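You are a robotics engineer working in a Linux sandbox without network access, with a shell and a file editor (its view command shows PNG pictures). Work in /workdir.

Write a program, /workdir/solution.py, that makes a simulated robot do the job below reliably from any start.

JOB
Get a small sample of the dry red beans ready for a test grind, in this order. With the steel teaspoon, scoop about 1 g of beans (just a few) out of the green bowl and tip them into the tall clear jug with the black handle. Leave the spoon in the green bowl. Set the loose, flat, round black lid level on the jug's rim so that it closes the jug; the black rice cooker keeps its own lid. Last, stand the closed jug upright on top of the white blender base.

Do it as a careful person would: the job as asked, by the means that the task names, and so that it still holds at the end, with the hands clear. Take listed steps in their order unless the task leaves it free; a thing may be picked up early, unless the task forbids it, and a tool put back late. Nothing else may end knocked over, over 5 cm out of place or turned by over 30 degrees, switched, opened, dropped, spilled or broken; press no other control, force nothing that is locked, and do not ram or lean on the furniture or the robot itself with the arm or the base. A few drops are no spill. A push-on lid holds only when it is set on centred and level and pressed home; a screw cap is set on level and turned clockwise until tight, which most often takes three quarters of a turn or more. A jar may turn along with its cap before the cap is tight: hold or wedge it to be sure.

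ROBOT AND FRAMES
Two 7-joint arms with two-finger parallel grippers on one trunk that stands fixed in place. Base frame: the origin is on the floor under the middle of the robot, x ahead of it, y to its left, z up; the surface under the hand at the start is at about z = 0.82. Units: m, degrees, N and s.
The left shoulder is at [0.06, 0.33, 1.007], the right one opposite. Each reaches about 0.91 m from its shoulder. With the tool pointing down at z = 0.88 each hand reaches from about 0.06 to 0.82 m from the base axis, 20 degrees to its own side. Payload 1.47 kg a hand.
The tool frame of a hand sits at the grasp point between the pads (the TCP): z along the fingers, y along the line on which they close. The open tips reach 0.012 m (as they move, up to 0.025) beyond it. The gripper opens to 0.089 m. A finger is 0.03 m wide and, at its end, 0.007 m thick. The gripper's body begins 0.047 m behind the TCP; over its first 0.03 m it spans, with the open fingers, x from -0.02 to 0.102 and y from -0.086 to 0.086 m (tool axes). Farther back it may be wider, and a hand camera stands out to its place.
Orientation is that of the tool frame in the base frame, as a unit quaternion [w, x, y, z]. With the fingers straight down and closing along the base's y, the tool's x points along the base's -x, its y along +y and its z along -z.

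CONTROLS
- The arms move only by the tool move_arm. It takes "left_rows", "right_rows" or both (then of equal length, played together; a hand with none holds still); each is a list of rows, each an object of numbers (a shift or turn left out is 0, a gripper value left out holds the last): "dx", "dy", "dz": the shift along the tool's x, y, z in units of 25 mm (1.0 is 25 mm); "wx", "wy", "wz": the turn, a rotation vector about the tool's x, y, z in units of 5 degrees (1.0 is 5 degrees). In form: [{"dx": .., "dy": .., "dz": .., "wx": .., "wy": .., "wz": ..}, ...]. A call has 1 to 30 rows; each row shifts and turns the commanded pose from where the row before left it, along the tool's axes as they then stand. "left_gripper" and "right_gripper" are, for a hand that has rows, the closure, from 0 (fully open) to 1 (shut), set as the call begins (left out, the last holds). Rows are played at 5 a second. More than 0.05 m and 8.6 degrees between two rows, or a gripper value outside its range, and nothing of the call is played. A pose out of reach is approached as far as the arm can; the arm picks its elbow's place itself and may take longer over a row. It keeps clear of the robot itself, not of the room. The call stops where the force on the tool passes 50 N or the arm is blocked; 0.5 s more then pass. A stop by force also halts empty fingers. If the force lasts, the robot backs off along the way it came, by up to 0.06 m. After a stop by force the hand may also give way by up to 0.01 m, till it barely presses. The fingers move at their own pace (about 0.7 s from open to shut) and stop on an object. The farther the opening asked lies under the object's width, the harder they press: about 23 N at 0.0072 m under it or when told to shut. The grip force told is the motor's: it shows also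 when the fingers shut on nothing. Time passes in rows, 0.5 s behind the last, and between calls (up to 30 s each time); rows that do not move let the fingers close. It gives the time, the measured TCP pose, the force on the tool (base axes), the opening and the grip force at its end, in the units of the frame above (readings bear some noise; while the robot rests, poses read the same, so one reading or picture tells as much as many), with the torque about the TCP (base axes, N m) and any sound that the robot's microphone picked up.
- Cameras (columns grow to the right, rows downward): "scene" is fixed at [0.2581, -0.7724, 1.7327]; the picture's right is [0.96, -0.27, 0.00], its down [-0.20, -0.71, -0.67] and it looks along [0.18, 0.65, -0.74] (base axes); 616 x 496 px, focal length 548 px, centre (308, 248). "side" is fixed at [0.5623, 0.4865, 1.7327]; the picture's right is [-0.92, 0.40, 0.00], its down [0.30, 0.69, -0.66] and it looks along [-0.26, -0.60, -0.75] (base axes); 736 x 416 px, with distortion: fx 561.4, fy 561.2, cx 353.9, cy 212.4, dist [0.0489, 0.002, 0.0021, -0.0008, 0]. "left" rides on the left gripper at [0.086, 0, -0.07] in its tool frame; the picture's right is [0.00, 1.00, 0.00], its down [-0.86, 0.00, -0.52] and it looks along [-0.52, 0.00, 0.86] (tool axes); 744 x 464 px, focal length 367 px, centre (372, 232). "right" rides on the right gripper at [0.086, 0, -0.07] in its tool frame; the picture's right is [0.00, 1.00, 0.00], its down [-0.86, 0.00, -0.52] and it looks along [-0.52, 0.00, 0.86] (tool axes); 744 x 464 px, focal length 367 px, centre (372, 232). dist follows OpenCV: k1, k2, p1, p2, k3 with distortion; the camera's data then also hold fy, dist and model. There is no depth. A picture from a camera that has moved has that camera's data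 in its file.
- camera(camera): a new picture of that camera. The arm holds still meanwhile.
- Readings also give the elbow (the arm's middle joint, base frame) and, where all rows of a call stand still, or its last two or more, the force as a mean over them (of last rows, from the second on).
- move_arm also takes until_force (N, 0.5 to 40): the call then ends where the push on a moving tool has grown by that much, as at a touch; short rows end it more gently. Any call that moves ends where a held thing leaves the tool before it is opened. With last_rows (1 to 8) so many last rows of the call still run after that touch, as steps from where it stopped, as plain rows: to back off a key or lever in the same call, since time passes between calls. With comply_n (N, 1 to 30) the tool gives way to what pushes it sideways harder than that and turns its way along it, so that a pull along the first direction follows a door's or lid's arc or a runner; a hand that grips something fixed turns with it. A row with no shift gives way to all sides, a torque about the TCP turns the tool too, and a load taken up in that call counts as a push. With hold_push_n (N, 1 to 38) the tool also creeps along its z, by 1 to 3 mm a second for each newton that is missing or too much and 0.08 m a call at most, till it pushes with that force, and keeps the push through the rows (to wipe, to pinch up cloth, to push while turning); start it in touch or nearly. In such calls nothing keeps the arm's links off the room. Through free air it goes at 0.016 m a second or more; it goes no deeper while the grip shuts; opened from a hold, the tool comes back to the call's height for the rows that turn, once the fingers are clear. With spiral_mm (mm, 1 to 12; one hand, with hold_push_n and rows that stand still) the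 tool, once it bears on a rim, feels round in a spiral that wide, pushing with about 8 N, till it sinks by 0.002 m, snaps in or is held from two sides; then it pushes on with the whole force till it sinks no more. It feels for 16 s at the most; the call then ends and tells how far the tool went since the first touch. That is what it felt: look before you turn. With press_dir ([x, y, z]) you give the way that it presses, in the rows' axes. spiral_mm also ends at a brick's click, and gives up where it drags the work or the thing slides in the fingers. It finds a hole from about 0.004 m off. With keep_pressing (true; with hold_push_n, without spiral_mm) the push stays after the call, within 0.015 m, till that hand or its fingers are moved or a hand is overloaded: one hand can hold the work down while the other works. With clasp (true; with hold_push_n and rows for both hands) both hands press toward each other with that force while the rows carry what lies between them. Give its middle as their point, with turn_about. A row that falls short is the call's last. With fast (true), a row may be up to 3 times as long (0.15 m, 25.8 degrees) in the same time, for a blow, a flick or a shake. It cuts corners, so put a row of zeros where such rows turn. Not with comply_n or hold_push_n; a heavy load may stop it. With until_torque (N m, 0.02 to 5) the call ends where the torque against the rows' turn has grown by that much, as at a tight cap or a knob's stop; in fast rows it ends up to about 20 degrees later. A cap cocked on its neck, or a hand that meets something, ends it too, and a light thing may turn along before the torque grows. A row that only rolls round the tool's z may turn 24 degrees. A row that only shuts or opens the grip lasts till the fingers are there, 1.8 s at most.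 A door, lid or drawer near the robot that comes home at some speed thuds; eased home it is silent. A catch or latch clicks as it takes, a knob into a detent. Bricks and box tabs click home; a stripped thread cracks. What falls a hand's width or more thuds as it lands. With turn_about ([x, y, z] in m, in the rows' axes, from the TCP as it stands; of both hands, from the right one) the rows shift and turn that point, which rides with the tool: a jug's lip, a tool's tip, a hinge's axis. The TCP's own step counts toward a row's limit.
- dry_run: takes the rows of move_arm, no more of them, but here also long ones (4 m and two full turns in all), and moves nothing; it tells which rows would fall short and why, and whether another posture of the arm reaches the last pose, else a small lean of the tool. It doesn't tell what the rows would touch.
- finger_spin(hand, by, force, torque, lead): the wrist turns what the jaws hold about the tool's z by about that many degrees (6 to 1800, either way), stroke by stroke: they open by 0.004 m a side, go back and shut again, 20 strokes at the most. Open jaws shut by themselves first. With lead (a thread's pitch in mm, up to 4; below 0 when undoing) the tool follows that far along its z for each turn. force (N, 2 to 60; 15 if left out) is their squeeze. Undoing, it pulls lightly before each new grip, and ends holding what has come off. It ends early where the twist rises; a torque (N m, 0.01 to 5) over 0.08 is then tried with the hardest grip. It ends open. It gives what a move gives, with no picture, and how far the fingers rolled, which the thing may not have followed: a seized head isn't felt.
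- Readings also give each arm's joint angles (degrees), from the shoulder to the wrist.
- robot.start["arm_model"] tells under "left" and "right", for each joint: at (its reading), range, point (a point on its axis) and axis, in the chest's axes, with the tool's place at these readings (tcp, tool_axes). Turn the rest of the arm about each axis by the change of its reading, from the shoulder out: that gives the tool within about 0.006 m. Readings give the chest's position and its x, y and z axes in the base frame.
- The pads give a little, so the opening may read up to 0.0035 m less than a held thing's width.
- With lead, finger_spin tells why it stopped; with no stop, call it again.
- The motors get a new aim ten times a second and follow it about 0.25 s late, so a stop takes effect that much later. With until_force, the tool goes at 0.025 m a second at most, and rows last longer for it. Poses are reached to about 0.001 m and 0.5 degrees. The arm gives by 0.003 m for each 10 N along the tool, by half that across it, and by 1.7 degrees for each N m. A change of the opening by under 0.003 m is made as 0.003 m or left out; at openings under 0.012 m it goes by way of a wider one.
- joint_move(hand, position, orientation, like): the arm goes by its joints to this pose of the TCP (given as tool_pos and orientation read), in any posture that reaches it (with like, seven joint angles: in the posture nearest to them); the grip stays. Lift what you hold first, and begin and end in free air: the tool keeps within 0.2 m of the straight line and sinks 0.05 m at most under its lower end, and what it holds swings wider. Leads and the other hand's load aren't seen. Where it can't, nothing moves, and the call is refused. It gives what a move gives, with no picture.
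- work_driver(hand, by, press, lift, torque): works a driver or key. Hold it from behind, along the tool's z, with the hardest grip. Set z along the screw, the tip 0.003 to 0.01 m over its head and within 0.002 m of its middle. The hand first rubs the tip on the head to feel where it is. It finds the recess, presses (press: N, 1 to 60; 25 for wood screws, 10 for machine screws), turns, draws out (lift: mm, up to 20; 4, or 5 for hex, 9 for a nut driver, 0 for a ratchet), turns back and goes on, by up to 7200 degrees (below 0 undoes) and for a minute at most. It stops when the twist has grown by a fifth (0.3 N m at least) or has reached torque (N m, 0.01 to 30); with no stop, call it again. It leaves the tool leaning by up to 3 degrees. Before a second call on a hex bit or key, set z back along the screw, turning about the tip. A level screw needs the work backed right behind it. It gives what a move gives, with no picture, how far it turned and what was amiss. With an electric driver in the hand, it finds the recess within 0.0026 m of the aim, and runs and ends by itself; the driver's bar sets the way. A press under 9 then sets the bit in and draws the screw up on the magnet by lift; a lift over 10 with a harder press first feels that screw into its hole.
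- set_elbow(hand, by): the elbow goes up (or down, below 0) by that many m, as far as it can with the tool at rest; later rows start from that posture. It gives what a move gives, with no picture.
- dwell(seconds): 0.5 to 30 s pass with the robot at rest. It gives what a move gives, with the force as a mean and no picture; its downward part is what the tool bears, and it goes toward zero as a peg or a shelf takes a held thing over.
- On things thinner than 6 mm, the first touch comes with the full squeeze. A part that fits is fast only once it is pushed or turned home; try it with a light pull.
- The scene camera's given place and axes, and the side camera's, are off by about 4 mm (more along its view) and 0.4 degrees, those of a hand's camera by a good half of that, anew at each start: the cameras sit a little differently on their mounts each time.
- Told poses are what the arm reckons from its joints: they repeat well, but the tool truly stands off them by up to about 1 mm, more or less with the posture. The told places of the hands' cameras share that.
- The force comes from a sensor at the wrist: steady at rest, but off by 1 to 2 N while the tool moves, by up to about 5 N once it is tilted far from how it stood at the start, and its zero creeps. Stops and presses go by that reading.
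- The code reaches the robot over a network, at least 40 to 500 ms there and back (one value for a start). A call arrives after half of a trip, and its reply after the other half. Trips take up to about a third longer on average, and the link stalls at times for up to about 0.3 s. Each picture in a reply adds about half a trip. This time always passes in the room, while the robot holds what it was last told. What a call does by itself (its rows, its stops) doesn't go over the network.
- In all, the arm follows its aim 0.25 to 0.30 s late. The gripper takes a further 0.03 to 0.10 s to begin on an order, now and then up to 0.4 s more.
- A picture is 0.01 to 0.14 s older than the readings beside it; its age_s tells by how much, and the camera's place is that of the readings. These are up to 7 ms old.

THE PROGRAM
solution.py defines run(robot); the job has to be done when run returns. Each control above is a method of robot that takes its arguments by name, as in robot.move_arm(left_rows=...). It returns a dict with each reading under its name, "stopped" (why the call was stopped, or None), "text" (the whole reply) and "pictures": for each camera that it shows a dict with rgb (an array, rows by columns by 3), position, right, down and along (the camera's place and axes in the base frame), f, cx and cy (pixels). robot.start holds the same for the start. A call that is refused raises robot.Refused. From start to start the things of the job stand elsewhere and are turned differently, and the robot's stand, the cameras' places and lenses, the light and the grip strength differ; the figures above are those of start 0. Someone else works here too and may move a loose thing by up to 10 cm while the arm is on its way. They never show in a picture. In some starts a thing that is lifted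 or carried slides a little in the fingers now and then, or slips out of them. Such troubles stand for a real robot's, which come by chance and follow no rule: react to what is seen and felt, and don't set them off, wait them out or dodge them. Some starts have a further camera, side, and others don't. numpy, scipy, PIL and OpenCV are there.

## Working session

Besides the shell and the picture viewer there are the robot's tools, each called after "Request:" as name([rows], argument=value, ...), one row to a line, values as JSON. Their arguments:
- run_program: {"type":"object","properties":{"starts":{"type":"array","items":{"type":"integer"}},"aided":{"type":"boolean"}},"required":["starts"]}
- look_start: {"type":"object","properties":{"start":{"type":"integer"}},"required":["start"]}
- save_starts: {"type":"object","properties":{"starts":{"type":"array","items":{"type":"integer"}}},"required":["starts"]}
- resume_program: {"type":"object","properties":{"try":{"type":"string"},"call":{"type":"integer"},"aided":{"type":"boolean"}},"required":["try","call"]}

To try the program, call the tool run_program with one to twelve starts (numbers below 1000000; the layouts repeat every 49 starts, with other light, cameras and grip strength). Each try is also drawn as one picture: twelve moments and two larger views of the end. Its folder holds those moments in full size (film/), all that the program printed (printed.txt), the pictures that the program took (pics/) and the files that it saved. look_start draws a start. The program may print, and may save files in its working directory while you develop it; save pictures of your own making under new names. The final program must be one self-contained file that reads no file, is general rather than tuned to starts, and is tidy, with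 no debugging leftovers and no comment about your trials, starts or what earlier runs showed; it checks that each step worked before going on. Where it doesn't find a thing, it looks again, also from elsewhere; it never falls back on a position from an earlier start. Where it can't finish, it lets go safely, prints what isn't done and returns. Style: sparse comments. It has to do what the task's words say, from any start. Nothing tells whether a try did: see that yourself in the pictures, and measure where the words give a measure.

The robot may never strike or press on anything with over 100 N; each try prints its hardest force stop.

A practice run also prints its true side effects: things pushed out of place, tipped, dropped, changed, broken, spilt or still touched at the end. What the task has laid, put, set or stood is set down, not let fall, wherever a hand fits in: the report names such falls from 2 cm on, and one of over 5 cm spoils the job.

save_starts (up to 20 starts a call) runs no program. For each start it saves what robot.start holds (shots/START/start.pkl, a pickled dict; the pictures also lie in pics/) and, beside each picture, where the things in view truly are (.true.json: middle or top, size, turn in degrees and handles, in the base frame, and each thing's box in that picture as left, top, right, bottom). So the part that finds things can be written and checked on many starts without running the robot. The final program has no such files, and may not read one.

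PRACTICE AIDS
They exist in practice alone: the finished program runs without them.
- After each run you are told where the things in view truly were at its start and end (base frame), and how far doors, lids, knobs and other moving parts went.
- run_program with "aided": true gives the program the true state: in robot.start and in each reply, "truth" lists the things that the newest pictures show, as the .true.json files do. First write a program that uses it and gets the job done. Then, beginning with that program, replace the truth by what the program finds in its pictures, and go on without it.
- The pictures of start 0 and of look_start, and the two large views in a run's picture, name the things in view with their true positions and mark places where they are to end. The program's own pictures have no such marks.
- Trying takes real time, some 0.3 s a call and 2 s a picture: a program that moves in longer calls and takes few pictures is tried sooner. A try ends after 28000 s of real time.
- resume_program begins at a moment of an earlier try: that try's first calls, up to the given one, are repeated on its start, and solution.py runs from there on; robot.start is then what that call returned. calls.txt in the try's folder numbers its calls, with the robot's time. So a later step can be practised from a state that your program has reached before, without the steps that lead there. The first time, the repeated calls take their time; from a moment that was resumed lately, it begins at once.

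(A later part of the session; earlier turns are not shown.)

```bash
cd /workdir && cat src/d_see.py
```

```text
# ---------------------------------------------------------------- pictures

def ramp(value, zero, one):
    return np.clip((value - zero) / (one - zero), 0, 1)


def box(xs, ys, zs):
    return np.array([[x, y, z] for x in xs for y in ys for z in zs])


def finger_boxes(opening):
    tip, y = finger_tip(opening), opening / 2
    knuckle = box((-0.016, 0.016), (y + 0.002, y + 0.022), (tip - 0.06, tip - 0.038))
    one = [box((-0.015, 0.015), (y, y + 0.007), (tip - 0.045, tip)), box((-0.01, 0.01), (y, y + 0.0135), (tip - 0.05, tip - 0.008)),
           np.r_[knuckle, box((-0.014, 0.014), (0.01, 0.054 + 0.39 * opening), (-0.05, -0.045))]]
    return [corners * [1, side, 1] for corners in one for side in (-1, 1)]


class Picture:
    """A hand camera's picture as maps of colour classes; what the fingers hide or the picture misses reads as NaN."""

    def __init__(self, data, opening, offset=np.zeros(3), balls=None):
        self.axes = Rotation.from_matrix(np.array([data["right"], data["down"], data["along"]]).T).as_matrix()
        tool = self.axes @ CAMERA_AXES.T
        self.tool = np.array(data["position"]) - tool @ CAMERA_AT, tool
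        self.eye = np.array(data["position"]) + tool @ offset
        self.f, self.centre = data["f"], np.array([data["cx"], data["cy"]]) - 0.5
        self.opening, self.balls = opening, balls or {}
        rgb = cv2.GaussianBlur(np.asarray(data["rgb"], np.float32), (0, 0), 0.7)
        hidden = np.zeros(rgb.shape[:2], np.uint8)
        for corners in finger_boxes(opening):
            cv2.fillConvexPoly(hidden, cv2.convexHull(self.pixels(self.tool[0] + corners @ tool.T).astype(np.int32)), 1)
        hidden = cv2.dilate(hidden, np.ones((5, 5), np.uint8)) > 0
        self.maps = self.classes(rgb)
        unmasked = {"finger": 1 - ramp(self.maps["light"], 0.3, 0.9), "bare": self.maps["rgb"].copy()}
        for image in self.maps.values():
            image[hidden] = np.nan
        self.maps.update(unmasked)

    @staticmethod
    def classes(rgb):
        r, g, b = np.moveaxis(rgb, 2, 0)
        warm, yellow = (r - g) / (r + g + 12), (g - b) / (g + b + 12)
        wood = (warm > 0.15) & (yellow > 0.05)
        scale = float(np.clip(np.median(r[wood]), 85, 200)) if wood.mean() > 0.05 else 120.0
        light, chroma = rgb.max(2) / scale, np.maximum(np.abs(warm), 0.7 * np.abs(yellow))
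        grey = ramp(chroma, 0.19, 0.08)
        pale = (b + 0.5 * g) / scale
        return {"rgb": rgb / scale, "light": light, "grey": grey, "pale": pale, "wood": wood.astype(np.float32),
                "lines": ramp(cv2.morphologyEx(pale, cv2.MORPH_TOPHAT, np.ones((7, 7))), 0.03, 0.15),
                "black": ramp(np.ptp(rgb, axis=2) / scale, 0.22, 0.11) * ramp(light, 1.0, 0.6),
                "slate": ramp(chroma, 0.17, 0.07) * ramp(light, 1.1, 0.7),
                "white": ramp(chroma, 0.13, 0.07) * ramp(light, 0.55, 0.85),
                "green": ramp((g - np.maximum(r, b)) / (g + 20), 0.03, 0.13),
                "yellow": ramp(yellow - 1.4 * warm, 0.0, 0.12) * ramp(warm, -0.05, 0.0) * ramp(yellow, 0.1, 0.2),
                "blue": ramp((b - r) / (b + r + 20), 0.08, 0.2) * ramp((b - g) / (b + g + 20), 0, 0.05),
                "red": ramp(warm, 0.36, 0.44) * ramp(light, 0.4, 0.6)}

    def pixels(self, points):
        c = (points - self.eye) @ self.axes
        return np.where(c[..., 2:] > 0.005, self.centre + self.f * c[..., :2] / np.maximum(c[..., 2:], 0.005), -9e3).clip(-9e3, 9e3)

    def read(self, name, points):
        image = self.maps[name]
        where = self.pixels(points).astype(np.float32).reshape(len(points), -1, 2)
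        values = cv2.remap(image, where, None, cv2.INTER_LINEAR, borderValue=(np.nan,) * 4)
        return values.reshape(points.shape[:-1] + image.shape[2:])

    def edges(self, kind, points, normals, reach):
        """For each point: how far along its normal the edge of that kind lies, and how clear it is (NaN: out of sight)."""
        pixel = (np.linalg.norm(points - self.eye, axis=1) / self.f)[:, None]
        spread = np.linspace(-1, 1, 41)
        offsets = spread * (reach + 1.5 * pixel)
        look = lambda name, shift: self.read(name, points[:, None] + (offsets + shift)[..., None] * normals[:, None])
        if kind == "ridge":
            wide = 0.0022 + 1.5 * pixel
            clear = response = (look("pale", 0) - np.maximum(look("pale", -wide), look("pale", wide))) / 0.12
        else:
            colours = "bare" if kind == "finger" else "rgb"
            jump = np.abs(look(colours, -pixel) - look(colours, pixel)).sum(2)
            clear = ramp(jump, 0.03, 0.15) * (3 * jump if kind == "any" else 1.5 * (look(kind, -2.2 * pixel) - look(kind, 2.2 * pixel)))
            response = np.clip(clear, 0, 0.7) * np.sqrt(jump)
        response = np.nan_to_num(response).clip(0) * (1 - 0.4 * spread ** 2)
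        rows, best = np.arange(len(points)), response.argmax(1)
        near = np.abs(offsets - offsets[rows, best, None]) <= np.maximum(1.2 * pixel, 0.06 * reach)
        weight = near * (response - 0.6 * response.max(1, keepdims=True)).clip(0) + 1e-9
        found = np.nan_to_num(clear[rows, best]).clip(0, 1)
        return (weight * offsets).sum(1) / weight.sum(1), np.where(np.isnan(clear[:, 20]), np.nan, found)


# ---------------------------------------------------------------- shapes: edges to expect, in a thing's own frame

def along_curve(points, tangents, eye):
    normals = np.cross(points - eye, tangents)
    return points, normals / np.linalg.norm(normals, axis=-1, keepdims=True)


def outline(profile, eye, count=60):
    """Silhouette of a round body given by rings of (radius, height)."""
    out = heading(np.arange(count) * 360.0 / count)
    radius, height = np.array(profile).T
    ring = np.argmax((radius - (out @ eye)[:, None]) / np.maximum(eye[2] - height, 1e-4), 1)
    return along_curve(radius[ring, None] * out + height[ring, None] * UP, np.cross(UP, out), eye)


def resampled(corners, count):
    corners = np.array(corners, float)
    length = np.r_[0, np.cumsum(np.linalg.norm(np.diff(corners, axis=0), axis=1))]
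    points = np.stack([np.interp(np.linspace(0, length[-1], count + 1), length, c) for c in corners.T], 1)
    steps = np.diff(points, axis=0)
    return points[:-1] + steps / 2, steps / np.linalg.norm(steps, axis=1, keepdims=True)


def handle_edges(eye):
    middle, tangents = resampled([(r, 0, z) for r, z in HANDLE_LINE], 30)
    rays = (middle - eye) / np.linalg.norm(middle - eye, axis=1, keepdims=True)
    middle, across = along_curve(middle, tangents, eye)
    use = np.abs(np.sum(rays * tangents, 1)) < 0.95
    normals = np.r_[across[use], -across[use]]
    return np.tile(middle[use], (2, 1)) + HANDLE_BAR * normals, normals


def spoon_edges(eye):
    x, half, z = np.array(SPOON_SHAPE).T
    return [("grey", *along_curve(*resampled(np.r_[np.c_[x, -half, z], np.c_[x, half, z][::-1], [[x[0], -half[0], z[0]]]], 110), eye))]


def finger_edges(opening, eye):
    tip, y = finger_tip(opening), opening / 2
    lines = [[(0.016, y + 0.007, tip - 0.03), (0.016, y + 0.007, tip - 0.004)], [(0.0153, y + 0.006, tip - 0.001), (0.0153, y + 0.003, tip - 0.001)],
             [(0.012, y, tip - 0.0004), (-0.01, y, tip - 0.0004)], [(-0.014, y, tip - 0.004), (-0.014, y, tip - 0.03)]]
    points, tangents = map(np.concatenate, zip(*[resampled(line, count) for line, count in zip(lines, (12, 5, 12, 12))]))
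    mirror = np.array([1, -1, 1])
    return [("finger", *along_curve(np.r_[points, points * mirror], np.r_[tangents, -tangents * mirror], eye))]


def jug_edges(eye, closed=False, handle=True):
    points, normals = outline([COLLAR], eye, 36)
    near = points[:, :2] @ eye[:2] > 0.04 * COLLAR[0] + 0.5 * COLLAR[0] * np.hypot(*eye[:2])
    edges = [("black", points[near], normals[near])] if near.any() else []
    if closed:
        edges += [("slate", *outline([(r, z + LID_SEAT) for r, z in LID_SHAPE], eye))]
    else:
        edges += [("ridge", *outline([RIM], eye, 72)), ("any", *outline([CONE], eye, 24))]
    return edges + [("black", *handle_edges(eye))] * handle


EDGES = {"bowl": lambda eye: [("green", *outline(BOWL_SHAPE, eye))],
         "lid": lambda eye: [("slate", *outline(LID_SHAPE, eye))],
         "base": lambda eye: [("white", *outline(BASE_SHAPE, eye, 48)), ("black", *outline([DRIVE], eye, 24))],
         "spoon": spoon_edges, "jug": jug_edges, "closed jug": lambda eye: jug_edges(eye, True),
         "cooker": lambda eye: [("black", *outline(COOKER_SHAPE, eye))],
         **{colour: lambda eye, c=colour: [(c, *outline([(MUG_R - 0.002, 0.003), (MUG_R, MUG_H)], eye, 40))] for colour in MUGS}}


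def screened(points, eye, posts, balls):
    """Which points the eye cannot see for upright cylinders or balls."""
    rays, hit = (eye - points)[:, None], np.zeros(len(points), bool)
    if len(posts):
        posts = np.asarray(posts)
        away = posts[:, :2] - points[:, None, :2]
        low, high = ((posts[:, k] - points[:, 2:]) / np.maximum(rays[..., 2], 1e-6) for k in (3, 4))
        t = np.sum(away * rays[..., :2], 2) / (np.sum(rays[..., :2] ** 2, 2) + 1e-9)
        t = np.minimum(np.maximum(t, low.clip(0)), high.clip(0, 1))
        hit |= ((np.linalg.norm(away - t[..., None] * rays[..., :2], axis=2) < posts[:, 2]) & (high > 0) & (low < 1)).any(1)
    if len(balls):
        away = balls[:, :3] - points[:, None]
        t = (np.sum(away * rays, 2) / np.sum(rays ** 2, 2)).clip(0, 1)
        hit |= (np.linalg.norm(away - t[..., None] * rays, axis=2) < balls[:, 3]).any(1)
    return hit


def fit(edges, pose, picture, freedom, reaches, screens=((), ())):
    """Move a shape onto its edges in a picture. Freedom: how far it may shift and turn, in its own axes.

    Returns the pose, the share of its edges in sight that were found, and the share in sight.
    """
    (p, r), freedom, moved = pose, np.array(freedom, float), np.zeros(6)
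    for reach in reaches:
        rows = []
        for kind, points, normals in edges(r.T @ (picture.eye - p)):
            world = p + points @ r.T
            miss, clear = picture.edges(kind, world, normals @ r.T, reach)
            clear[screened(world, picture.eye, *screens)] = np.nan
            noise = 0.0003 + 0.0035 * np.linalg.norm(world - picture.eye, axis=1)
            rows.append(np.c_[normals, np.cross(points, normals), miss, clear, noise])
        rows = np.concatenate(rows)
        in_sight = ~np.isnan(rows[:, 7])
        if in_sight.sum() < 8:
            return (p, r), 0.0, 0.0
        slope, (miss, clear, noise), step = rows[in_sight, :6] * freedom, rows[in_sight, 6:].T, np.zeros(6)
        for scale in (1.0, 0.5, 0.25, 0.25):
            weight = 0.2 * clear / (1 + ((miss - slope @ step) / (scale * reach + 0.5 * noise)) ** 2) ** 2 / noise ** 2
            step = np.linalg.solve(slope.T * weight @ slope + np.eye(6), slope.T * weight @ miss - moved)
        moved += step
        p, r = p + r @ (freedom * step)[:3], r @ Rotation.from_rotvec((freedom * step)[3:]).as_matrix()
    found = (clear > 0.3) & (np.abs(miss - slope @ step) < 0.0004 + noise)
    return (p, r), float(found.mean()), float(in_sight.mean())


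def camera_offset(picture):
    """How far a hand's camera sits off its told place, as the fingers in its picture tell, and how well they do."""
    (p, r), found, _ = fit(lambda eye: finger_edges(picture.opening, eye), picture.tool, picture,
                           (0.003, 0.003, 0.003, 0, 0, 0), (0.006, 0.003, 0.0015, 0.0005, 0.0003))
    return r.T @ (picture.tool[0] - p), found
```

```bash
cd /workdir && cat src/e_find.py
```

```text
# ---------------------------------------------------------------- finding things

CELL = 0.0025
GRID = np.stack(np.meshgrid(np.arange(0.1, 1.05, CELL), np.arange(-0.65, 0.6, CELL), [TABLE], indexing="ij"), -1)[:, :, 0]


def stencil(inside, around):
    return (inside / inside.sum() - around / max(around.sum(), 1)).astype(np.float32)


def round_stencil(inner, outer, margin):
    span = np.arange(-60, 61) * CELL
    r = np.hypot(span, span[:, None])
    inside = (r >= inner) & (r <= outer)
    return stencil(inside, ~inside & (r >= inner - margin) & (r <= outer + margin))


def spoon_stencil(yaw):
    span = np.arange(-34, 35) * CELL
    along, across = np.moveaxis(np.stack(np.meshgrid(span, span, indexing="ij"), -1) @ attitude(yaw)[:2, :2], 2, 0)
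    x, half, _ = np.array(SPOON_SHAPE).T
    beyond = np.maximum(np.abs(across) - np.interp(along, x, half), np.abs(along) - x[-1])
    return stencil((beyond < 0) / np.interp(along, x, half + 0.004), (beyond > 0.003) & (beyond < 0.01))


def marks(name):
    """What gives a thing away from afar: (class, height, stencil) for each turn that it may have."""
    if name == "spoon":
        return {yaw: [("grey", 0.007, spoon_stencil(yaw))] for yaw in range(0, 360, 8)}
    return {0: {"bowl": [("green", 0.05, round_stencil(0, BOWL_R, 0.02))],
                "lid": [("slate", 0.02, round_stencil(0, LID_R, 0.015))],
                "base": [("white", 0.09, round_stencil(0, 0.075, 0.04)), ("white", 0.012, round_stencil(0, BASE_R, 0.02)),
                         ("black", BASE_H, round_stencil(0, DRIVE[0], 0.015))],
                "jug": [("lines", JUG_H, round_stencil(RIM[0] - 0.002, RIM[0] + 0.002, 0.006)), ("grey", CONE[1], round_stencil(0, 0.04, 0.04))],
                "closed jug": [("slate", LID_SEAT + 0.02, round_stencil(0, LID_R, 0.015))],
                "cooker": [("black", 0.17, round_stencil(0, COOKER_R, 0.03)), ("black", 0.03, round_stencil(0, COOKER_R - 0.01, 0.03))],
                }.get(name) or [(name, 0.09, round_stencil(0, MUG_R, 0.02)), (name, 0.01, round_stencil(0, MUG_R, 0.02))]}


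def likely_places(name, picture, height, near=None, count=4):
    laid, scores, turns = {}, [], marks(name)
    for signs in turns.values():
        for kind, level, _ in signs:
            if (kind, level) not in laid:
                view = np.nan_to_num(picture.read(kind, GRID + (height + level) * UP))
                laid[kind, level] = cv2.morphologyEx(view, cv2.MORPH_TOPHAT, np.ones((15, 15))) if name == "spoon" else view
        scores.append(sum(cv2.filter2D(laid[kind, level], -1, kernel) for kind, level, kernel in signs))
    score, yaws = np.max(scores, 0), np.array(list(turns))[np.argmax(scores, 0)]
    if near is not None:
        score[np.linalg.norm(GRID[..., :2] - near[:2], axis=2) > 0.15] = 0
    for _ in range(count):
        cell = np.unravel_index(score.argmax(), score.shape)
        if score[cell] < 0.15:
            break
        yield GRID[cell] + height * UP, attitude(yaws[cell])
        score[np.linalg.norm(GRID - GRID[cell], axis=2) < 0.025] = 0


def handle_turn(kind, line, p, picture):
    """The turn at which a handle, a line of (radius, height), shows best against what is beside it."""
    yaws = np.arange(0.0, 360.0, 3.0)
    radius, _, height = resampled([(r, 0, z) for r, z in line], 16)[0].T
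    points = p + radius[:, None] * heading(yaws)[:, None] + height[:, None] * UP
    aside = 0.013 * along_curve(points, np.gradient(points, axis=1), picture.eye)[1]
    on, one, other = (picture.read(kind, points + k * aside) for k in (0, 1, -1))
    return attitude(yaws[np.argmax(np.nan_to_num(on - 0.4 * (one + other)).mean(1))])


def posts_of(name, pose):
    (x, y, z), out = pose[0], pose[1][:, 0]
    rings = {"spoon": [(d, 0.012, 0, 0.014) for d in (-0.055, -0.02, 0.02, 0.05)],
             "bowl": [(0, BOWL_R, 0, BOWL_H)],
             "lid": [(0, LID_R, 0, 0.022), (0, KNOB_R, 0, LID_H)],
             "base": [(0, BASE_R, 0, BASE_H), (0, 0.12, 0.05, 0.115)],
             "cooker": [(0, COOKER_R + 0.03, 0, COOKER_H), (0, 0.06, 0, 0.25)],
             "jug": JUG_POSTS,
             "closed jug": JUG_POSTS + [(0, LID_R, JUG_H, JUG_H + 0.01), (0, KNOB_R, JUG_H, LID_SEAT + LID_H)],
             }.get(name, [(0, MUG_R + 0.002, 0, MUG_H), (0.05, 0.011, 0.015, 0.085), (0.068, 0.011, 0.025, 0.08)])
    return [[x + d * out[0], y + d * out[1], radius, z + bottom, z + top] for d, radius, bottom, top in rings]


class Counter:
    """Where the things stand, how surely that is known, and which of them were not where they were last seen."""

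    HANDLES = {"jug": ("black", HANDLE_LINE), "closed jug": ("black", HANDLE_LINE), **{c: (c, MUG_HANDLE) for c in MUGS}}
    ENOUGH = {"base": 0.5, "jug": 0.5, "closed jug": 0.55, "cooker": 0.25}

    def __init__(self):
        self.poses, self.doubt, self.missing, self.extra = {}, {}, set(), {}
        self.wall = 0.78

    def posts(self):
        return {name: posts_of(name, pose) for name, pose in self.poses.items()} | self.extra

    def forget(self, name):
        self.missing.discard(name)
        return self.poses.pop(name, None)

    def screens(self, name, picture):
        posts = [p for other, posts in self.posts().items() if other not in (name, "spoon") for p in posts]
        return posts, np.concatenate([np.zeros((0, 4))] + [b for other, b in picture.balls.items() if other != name])

    def refit(self, name, pose, picture, reaches=(0.012, 0.007, 0.004, 0.002, 0.001)):
        freedom = 0.03, 0.03, 0, 0, 0, 0.3 if name in ("spoon", "jug", "closed jug") else 0
        pose, found, in_sight = fit(EDGES[name], pose, picture, freedom, reaches, self.screens(name, picture))
        return pose, found * (found >= self.ENOUGH.get(name, 0.65)), in_sight

    def search(self, name, picture, near=None):
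        best = None, 0.0, 0.0
        for p, r in likely_places(name, picture, 0.0 if near is None else near[2] - TABLE, near):
            for reaches in ((0.025, 0.015, 0.008), (0.008, 0.004, 0.003, 0.002, 0.001))[name == "spoon":]:
                if name in self.HANDLES:
                    r = handle_turn(*self.HANDLES[name], p, picture)
                (p, r), found, in_sight = self.refit(name, (p, r), picture, reaches)
            if in_sight > (0.6 if name == "spoon" else 0.4) and found * min(in_sight, 0.8) > best[1] * min(best[2], 0.8):
                best = (p, r), found, in_sight
        return best

    def note(self, name, picture, pose, found, in_sight):
        doubt = 0.0004 + 0.005 * np.linalg.norm(picture.eye - pose[0]) / (found * in_sight)
        if name in self.poses and name not in self.missing and doubt > 1.2 * self.doubt[name]:
            old = self.poses[name]
            if np.linalg.norm(pose[0] - old[0]) + 0.001 * angle_between(pose[1], old[1]) < 2 * (doubt + self.doubt[name]):
                return
        NOTE(name, self.poses.get(name), pose, found, in_sight, doubt)  #DEV
        self.poses[name], self.doubt[name] = pose, doubt
        self.missing.discard(name)

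    def measure_wall(self, pictures):
        """How far ahead the wooden top meets the wall that carries the cupboard."""
        wood = np.max([np.nan_to_num(picture.read("wood", GRID)) for picture in pictures], 0).sum(1) * CELL
        rows = np.flatnonzero(wood > 0.2)
        if len(rows):
            self.wall = max(self.wall, GRID[rows[-1], 0, 0])

    def discover(self, name, pictures):
        finds = [(picture, *self.search(name, picture)) for picture in pictures]
        best = max(finds, key=lambda f: f[2] ** 2 * min(f[3], 0.8))
        if best[2]:
            self.note(name, *best)

    def update(self, picture):
        for name in [n for n in self.poses if n not in ("cooker", *MUGS)]:
            pose, found, in_sight = self.refit(name, self.poses[name], picture)
            if found and in_sight > 0.3:
                self.note(name, picture, pose, found, in_sight)
            elif in_sight > 0.45 or name in self.missing:
                find = self.search(name, picture, self.poses[name][0])
                if find[1]:
                    self.note(name, picture, *find)
                else:
                    SAY('   missing', name, round(in_sight, 2))  #DEV
                    self.missing.add(name)
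```

```bash
cd /workdir && cat src/f_rig.py
```

```text
# ---------------------------------------------------------------- the robot

def ring_of_balls(radius, height, size, count):
    return [[*(radius * out[:2]), height, size] for out in heading(np.arange(count) * 360.0 / count)]


LOADS = {"spoon": [(0.057, 0, 0.007, 0.011), (0.041, 0, 0.008, 0.014), (0.02, 0, 0.011, 0.005), (-0.03, 0, 0.005, 0.006), (-0.062, 0, 0.003, 0.006)],
         "lid": ring_of_balls(0.061, 0.013, 0.013, 20) + ring_of_balls(0.037, 0.016, 0.016, 10),
         "closed jug": ring_of_balls(0.038, 0.013, 0.013, 10) + [(0, 0, 0.06, 0.056), (0, 0, 0.11, 0.064), (0, 0, 0.16, 0.07)]
         + ring_of_balls(0.058, JUG_H, 0.017, 14)}


def other(hand):
    return HANDS[hand == "left"]


class Rig:
    """The robot's controls, its last readings and what it knows of the counter."""

    def __init__(self, robot):
        self.robot, self.state = robot, robot.start
        chest = np.array(robot.start["chest position"])
        self.chains = {hand: Chain(robot.start["arm_model"][hand], chest) for hand in HANDS}
        self.counter = Counter()
        self.offsets = {hand: np.zeros(3) for hand in HANDS}
        self.parked = {}
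        self.holder = self.held = self.in_hand = None

    def call(self, control, **arguments):
        try:
            reply = getattr(self.robot, control)(**arguments)
        except self.robot.Refused as why:
            raise Trouble(f"{control} was refused ({why})") from None
        if "left_tool_pos" in reply:
            self.state = reply
        LOG(self, control, arguments, reply)  #DEV
        return reply

    def pose(self, hand):
        w, x, y, z = self.state[hand + "_orientation"]
        return np.array(self.state[hand + "_tool_pos"]), Rotation.from_quat([x, y, z, w]).as_matrix()

    def joints(self, hand):
        return np.radians(self.state[hand + "_joint angles"])

    def opening(self, hand):
        return self.state[hand + "_gripper_width"]

    def arm_balls(self, hand, q):
        centres, radii, tcp, rot = self.chains[hand].balls(q[None])
        return np.r_[np.c_[centres[0], radii], moved_balls((tcp[0], rot[0]), hand_balls(self.opening(hand)))]

    def picture(self, hand, data=None):
        balls = {"arm": self.arm_balls(other(hand), self.joints(other(hand)))}
        if self.held:
            balls[self.held] = moved_balls(compose(self.pose(self.holder), self.in_hand), LOADS[self.held])
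        data = data or self.call("camera", camera=hand)["pictures"][hand]
        return Picture(data, self.opening(hand), self.offsets[hand], balls)

    def look(self, hand):
        """Bring the counter up to date from both hands' cameras; returns this hand's picture."""
        picture = self.picture(hand)
        self.counter.update(picture)
        self.counter.update(self.picture(other(hand)))
        return picture

    def planner(self, hand, touch=(), opening=None, load=None, ahead=False):
        """Load is a thing's name and pose in the hand; ahead reckons with the other arm as parked."""
        if load is None and hand == self.holder:
            load = self.held, self.in_hand
        balls = moved_balls(load[1], LOADS[load[0]]) if load else np.zeros((0, 4))
        rest = self.arm_balls(other(hand), self.parked[other(hand)] if ahead else self.joints(other(hand)))
        return Planner(self.chains[hand], self.counter, rest, self.opening(hand) if opening is None else opening, balls, touch)

    def move(self, hand, poses, step=0.04, degrees=8.0, **options):
        """Follow poses by rows; returns why it stopped, if it did."""
        poses = subdivide([self.pose(hand)] + list(poses), step, degrees)
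        rows = []
        for (p0, r0), (p1, r1) in zip(poses, poses[1:]):
            values = np.r_[r0.T @ (p1 - p0) / 0.025, Rotation.from_matrix(r0.T @ r1).as_rotvec(degrees=True) / 5]
            rows.append(dict(zip(("dx", "dy", "dz", "wx", "wy", "wz"), values.tolist())))
        for part in np.array_split(np.arange(len(rows)), (len(rows) + 29) // 30):
            stopped = self.call("move_arm", **{hand + "_rows": [rows[i] for i in part]}, **options)["stopped"]
            (p, r), goal = self.pose(hand), poses[part[-1] + 1]
            if stopped or np.linalg.norm(p - goal[0]) > 0.012 or angle_between(r, goal[1]) > 4:
                return stopped or "out of reach"
        return None

    def go(self, hand, *poses, **options):
        stopped = self.move(hand, poses, **options)
        if stopped:
            raise Trouble(f"the {hand} hand did not get where it should ({stopped})")

    def creep(self, hand, *poses):
        self.go(hand, *poses, step=0.01, degrees=4, until_force=4)

    def touch(self, hand, shift, force, step=0.002):
        """Move straight until something is felt; returns whether it was."""
        p, r = self.pose(hand)
        return bool(self.move(hand, [(p + shift, r)], step=step, until_force=force))

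    def grip(self, hand, opening):
        closure = float(np.clip(1 - opening / 0.089, 0, 1))
        self.call("move_arm", **{hand + "_rows": [{"dx": 0.0}], hand + "_gripper": closure})
        return self.opening(hand)

    def feel(self, hand):
        """The steady force and torque on the tool."""
        reply = self.call("dwell", seconds=0.6)
        return np.array(reply[hand + "_mean force"]), np.array(reply[hand + "_ft_torque"])

    def travel(self, hand, legs):
        """Bring the hand through free air to the first pose of the legs, in a posture from which it can follow them."""
        first = legs[0][1][0]
        for _ in range(4):
            free, now = self.planner(hand), self.joints(hand)
            goal, score = best_posture(legs, now)
            if score <= 0:
                raise Trouble(f"the {hand} arm finds no clear posture")
            direct = [self.pose(hand), first]
            if free.hand_clearance(direct) >= min(0.03, free.hand_clearance(direct[:1]), free.hand_clearance(direct[1:])) - 0.002:
                there, worst = free.follow(now[None], direct)
                if worst[0] >= min(0.5, score - 0.1, free.arm_score(now[None])[0] - 0.05) and follow_legs(legs, there)[0] >= min(0.5, 0.7 * score):
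                    return self.go(hand, first, step=0.048, degrees=8.4)
            way = free.route(now, goal)
            if way is None:
                raise Trouble(f"the {hand} arm finds no clear way")
            for q in way:
                tcp, rot = self.chains[hand].forward(q[None])[:2]
                x, y, z, w = Rotation.from_matrix(rot[0]).as_quat().tolist()
                stopped = self.call("joint_move", hand=hand, position=tcp[0].tolist(), orientation=[w, x, y, z],
                                    like=np.degrees(q).tolist())["stopped"]
                if stopped:
                    raise Trouble(f"the {hand} arm was stopped ({stopped})")
                if np.abs(self.joints(hand) - q).max() > 0.25:
                    break
            else:
                if follow_legs(legs, self.joints(hand)[None])[0] >= min(0.3, 0.5 * score):
                    return
        raise Trouble(f"the {hand} arm did not take the posture asked")

    def withdraw(self, hand):
        """Lift the hand out from among the things, by the freest way."""
        p, r = self.pose(hand)
        if p[2] > SAFE_HEIGHT - 0.015:
            return
        planner, now = self.planner(hand, ("table",)), self.joints(hand)[None]
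        asides = [0.02 * UP, -0.04 * r[:, 2], -0.09 * r[:, 2]] + [0.05 * out + 0.02 * UP for out in heading(np.arange(0, 360, 45))]
        ways = [[(p + aside, r), (np.r_[(p + aside)[:2], SAFE_HEIGHT], r)] for aside in asides]

        def freedom(way):
            poses = subdivide([(p, r)] + way, 0.01, 8)
            gaps = planner.hand_gap(np.array([q for q, _ in poses]), np.array([r] * len(poses)))
            return np.minimum(gaps - 0.015, 0).sum() + 0.1 * min(planner.follow(now, [(p, r)] + way)[1][0], 0.3)

        self.go(hand, *max(ways, key=freedom), step=0.015, until_force=8)

    def park(self, hand):
        """Wait at the side, watching the counter."""
        side = 1 if hand == "left" else -1
        pose = np.array([0.27, 0.48 * side, 1.22]), pointing(118 * side, -12)
        if np.linalg.norm(self.pose(hand)[0] - pose[0]) > 0.02:
            self.withdraw(hand)
            self.travel(hand, [(self.planner(hand), [pose])])
            self.parked[hand] = self.joints(hand)
```

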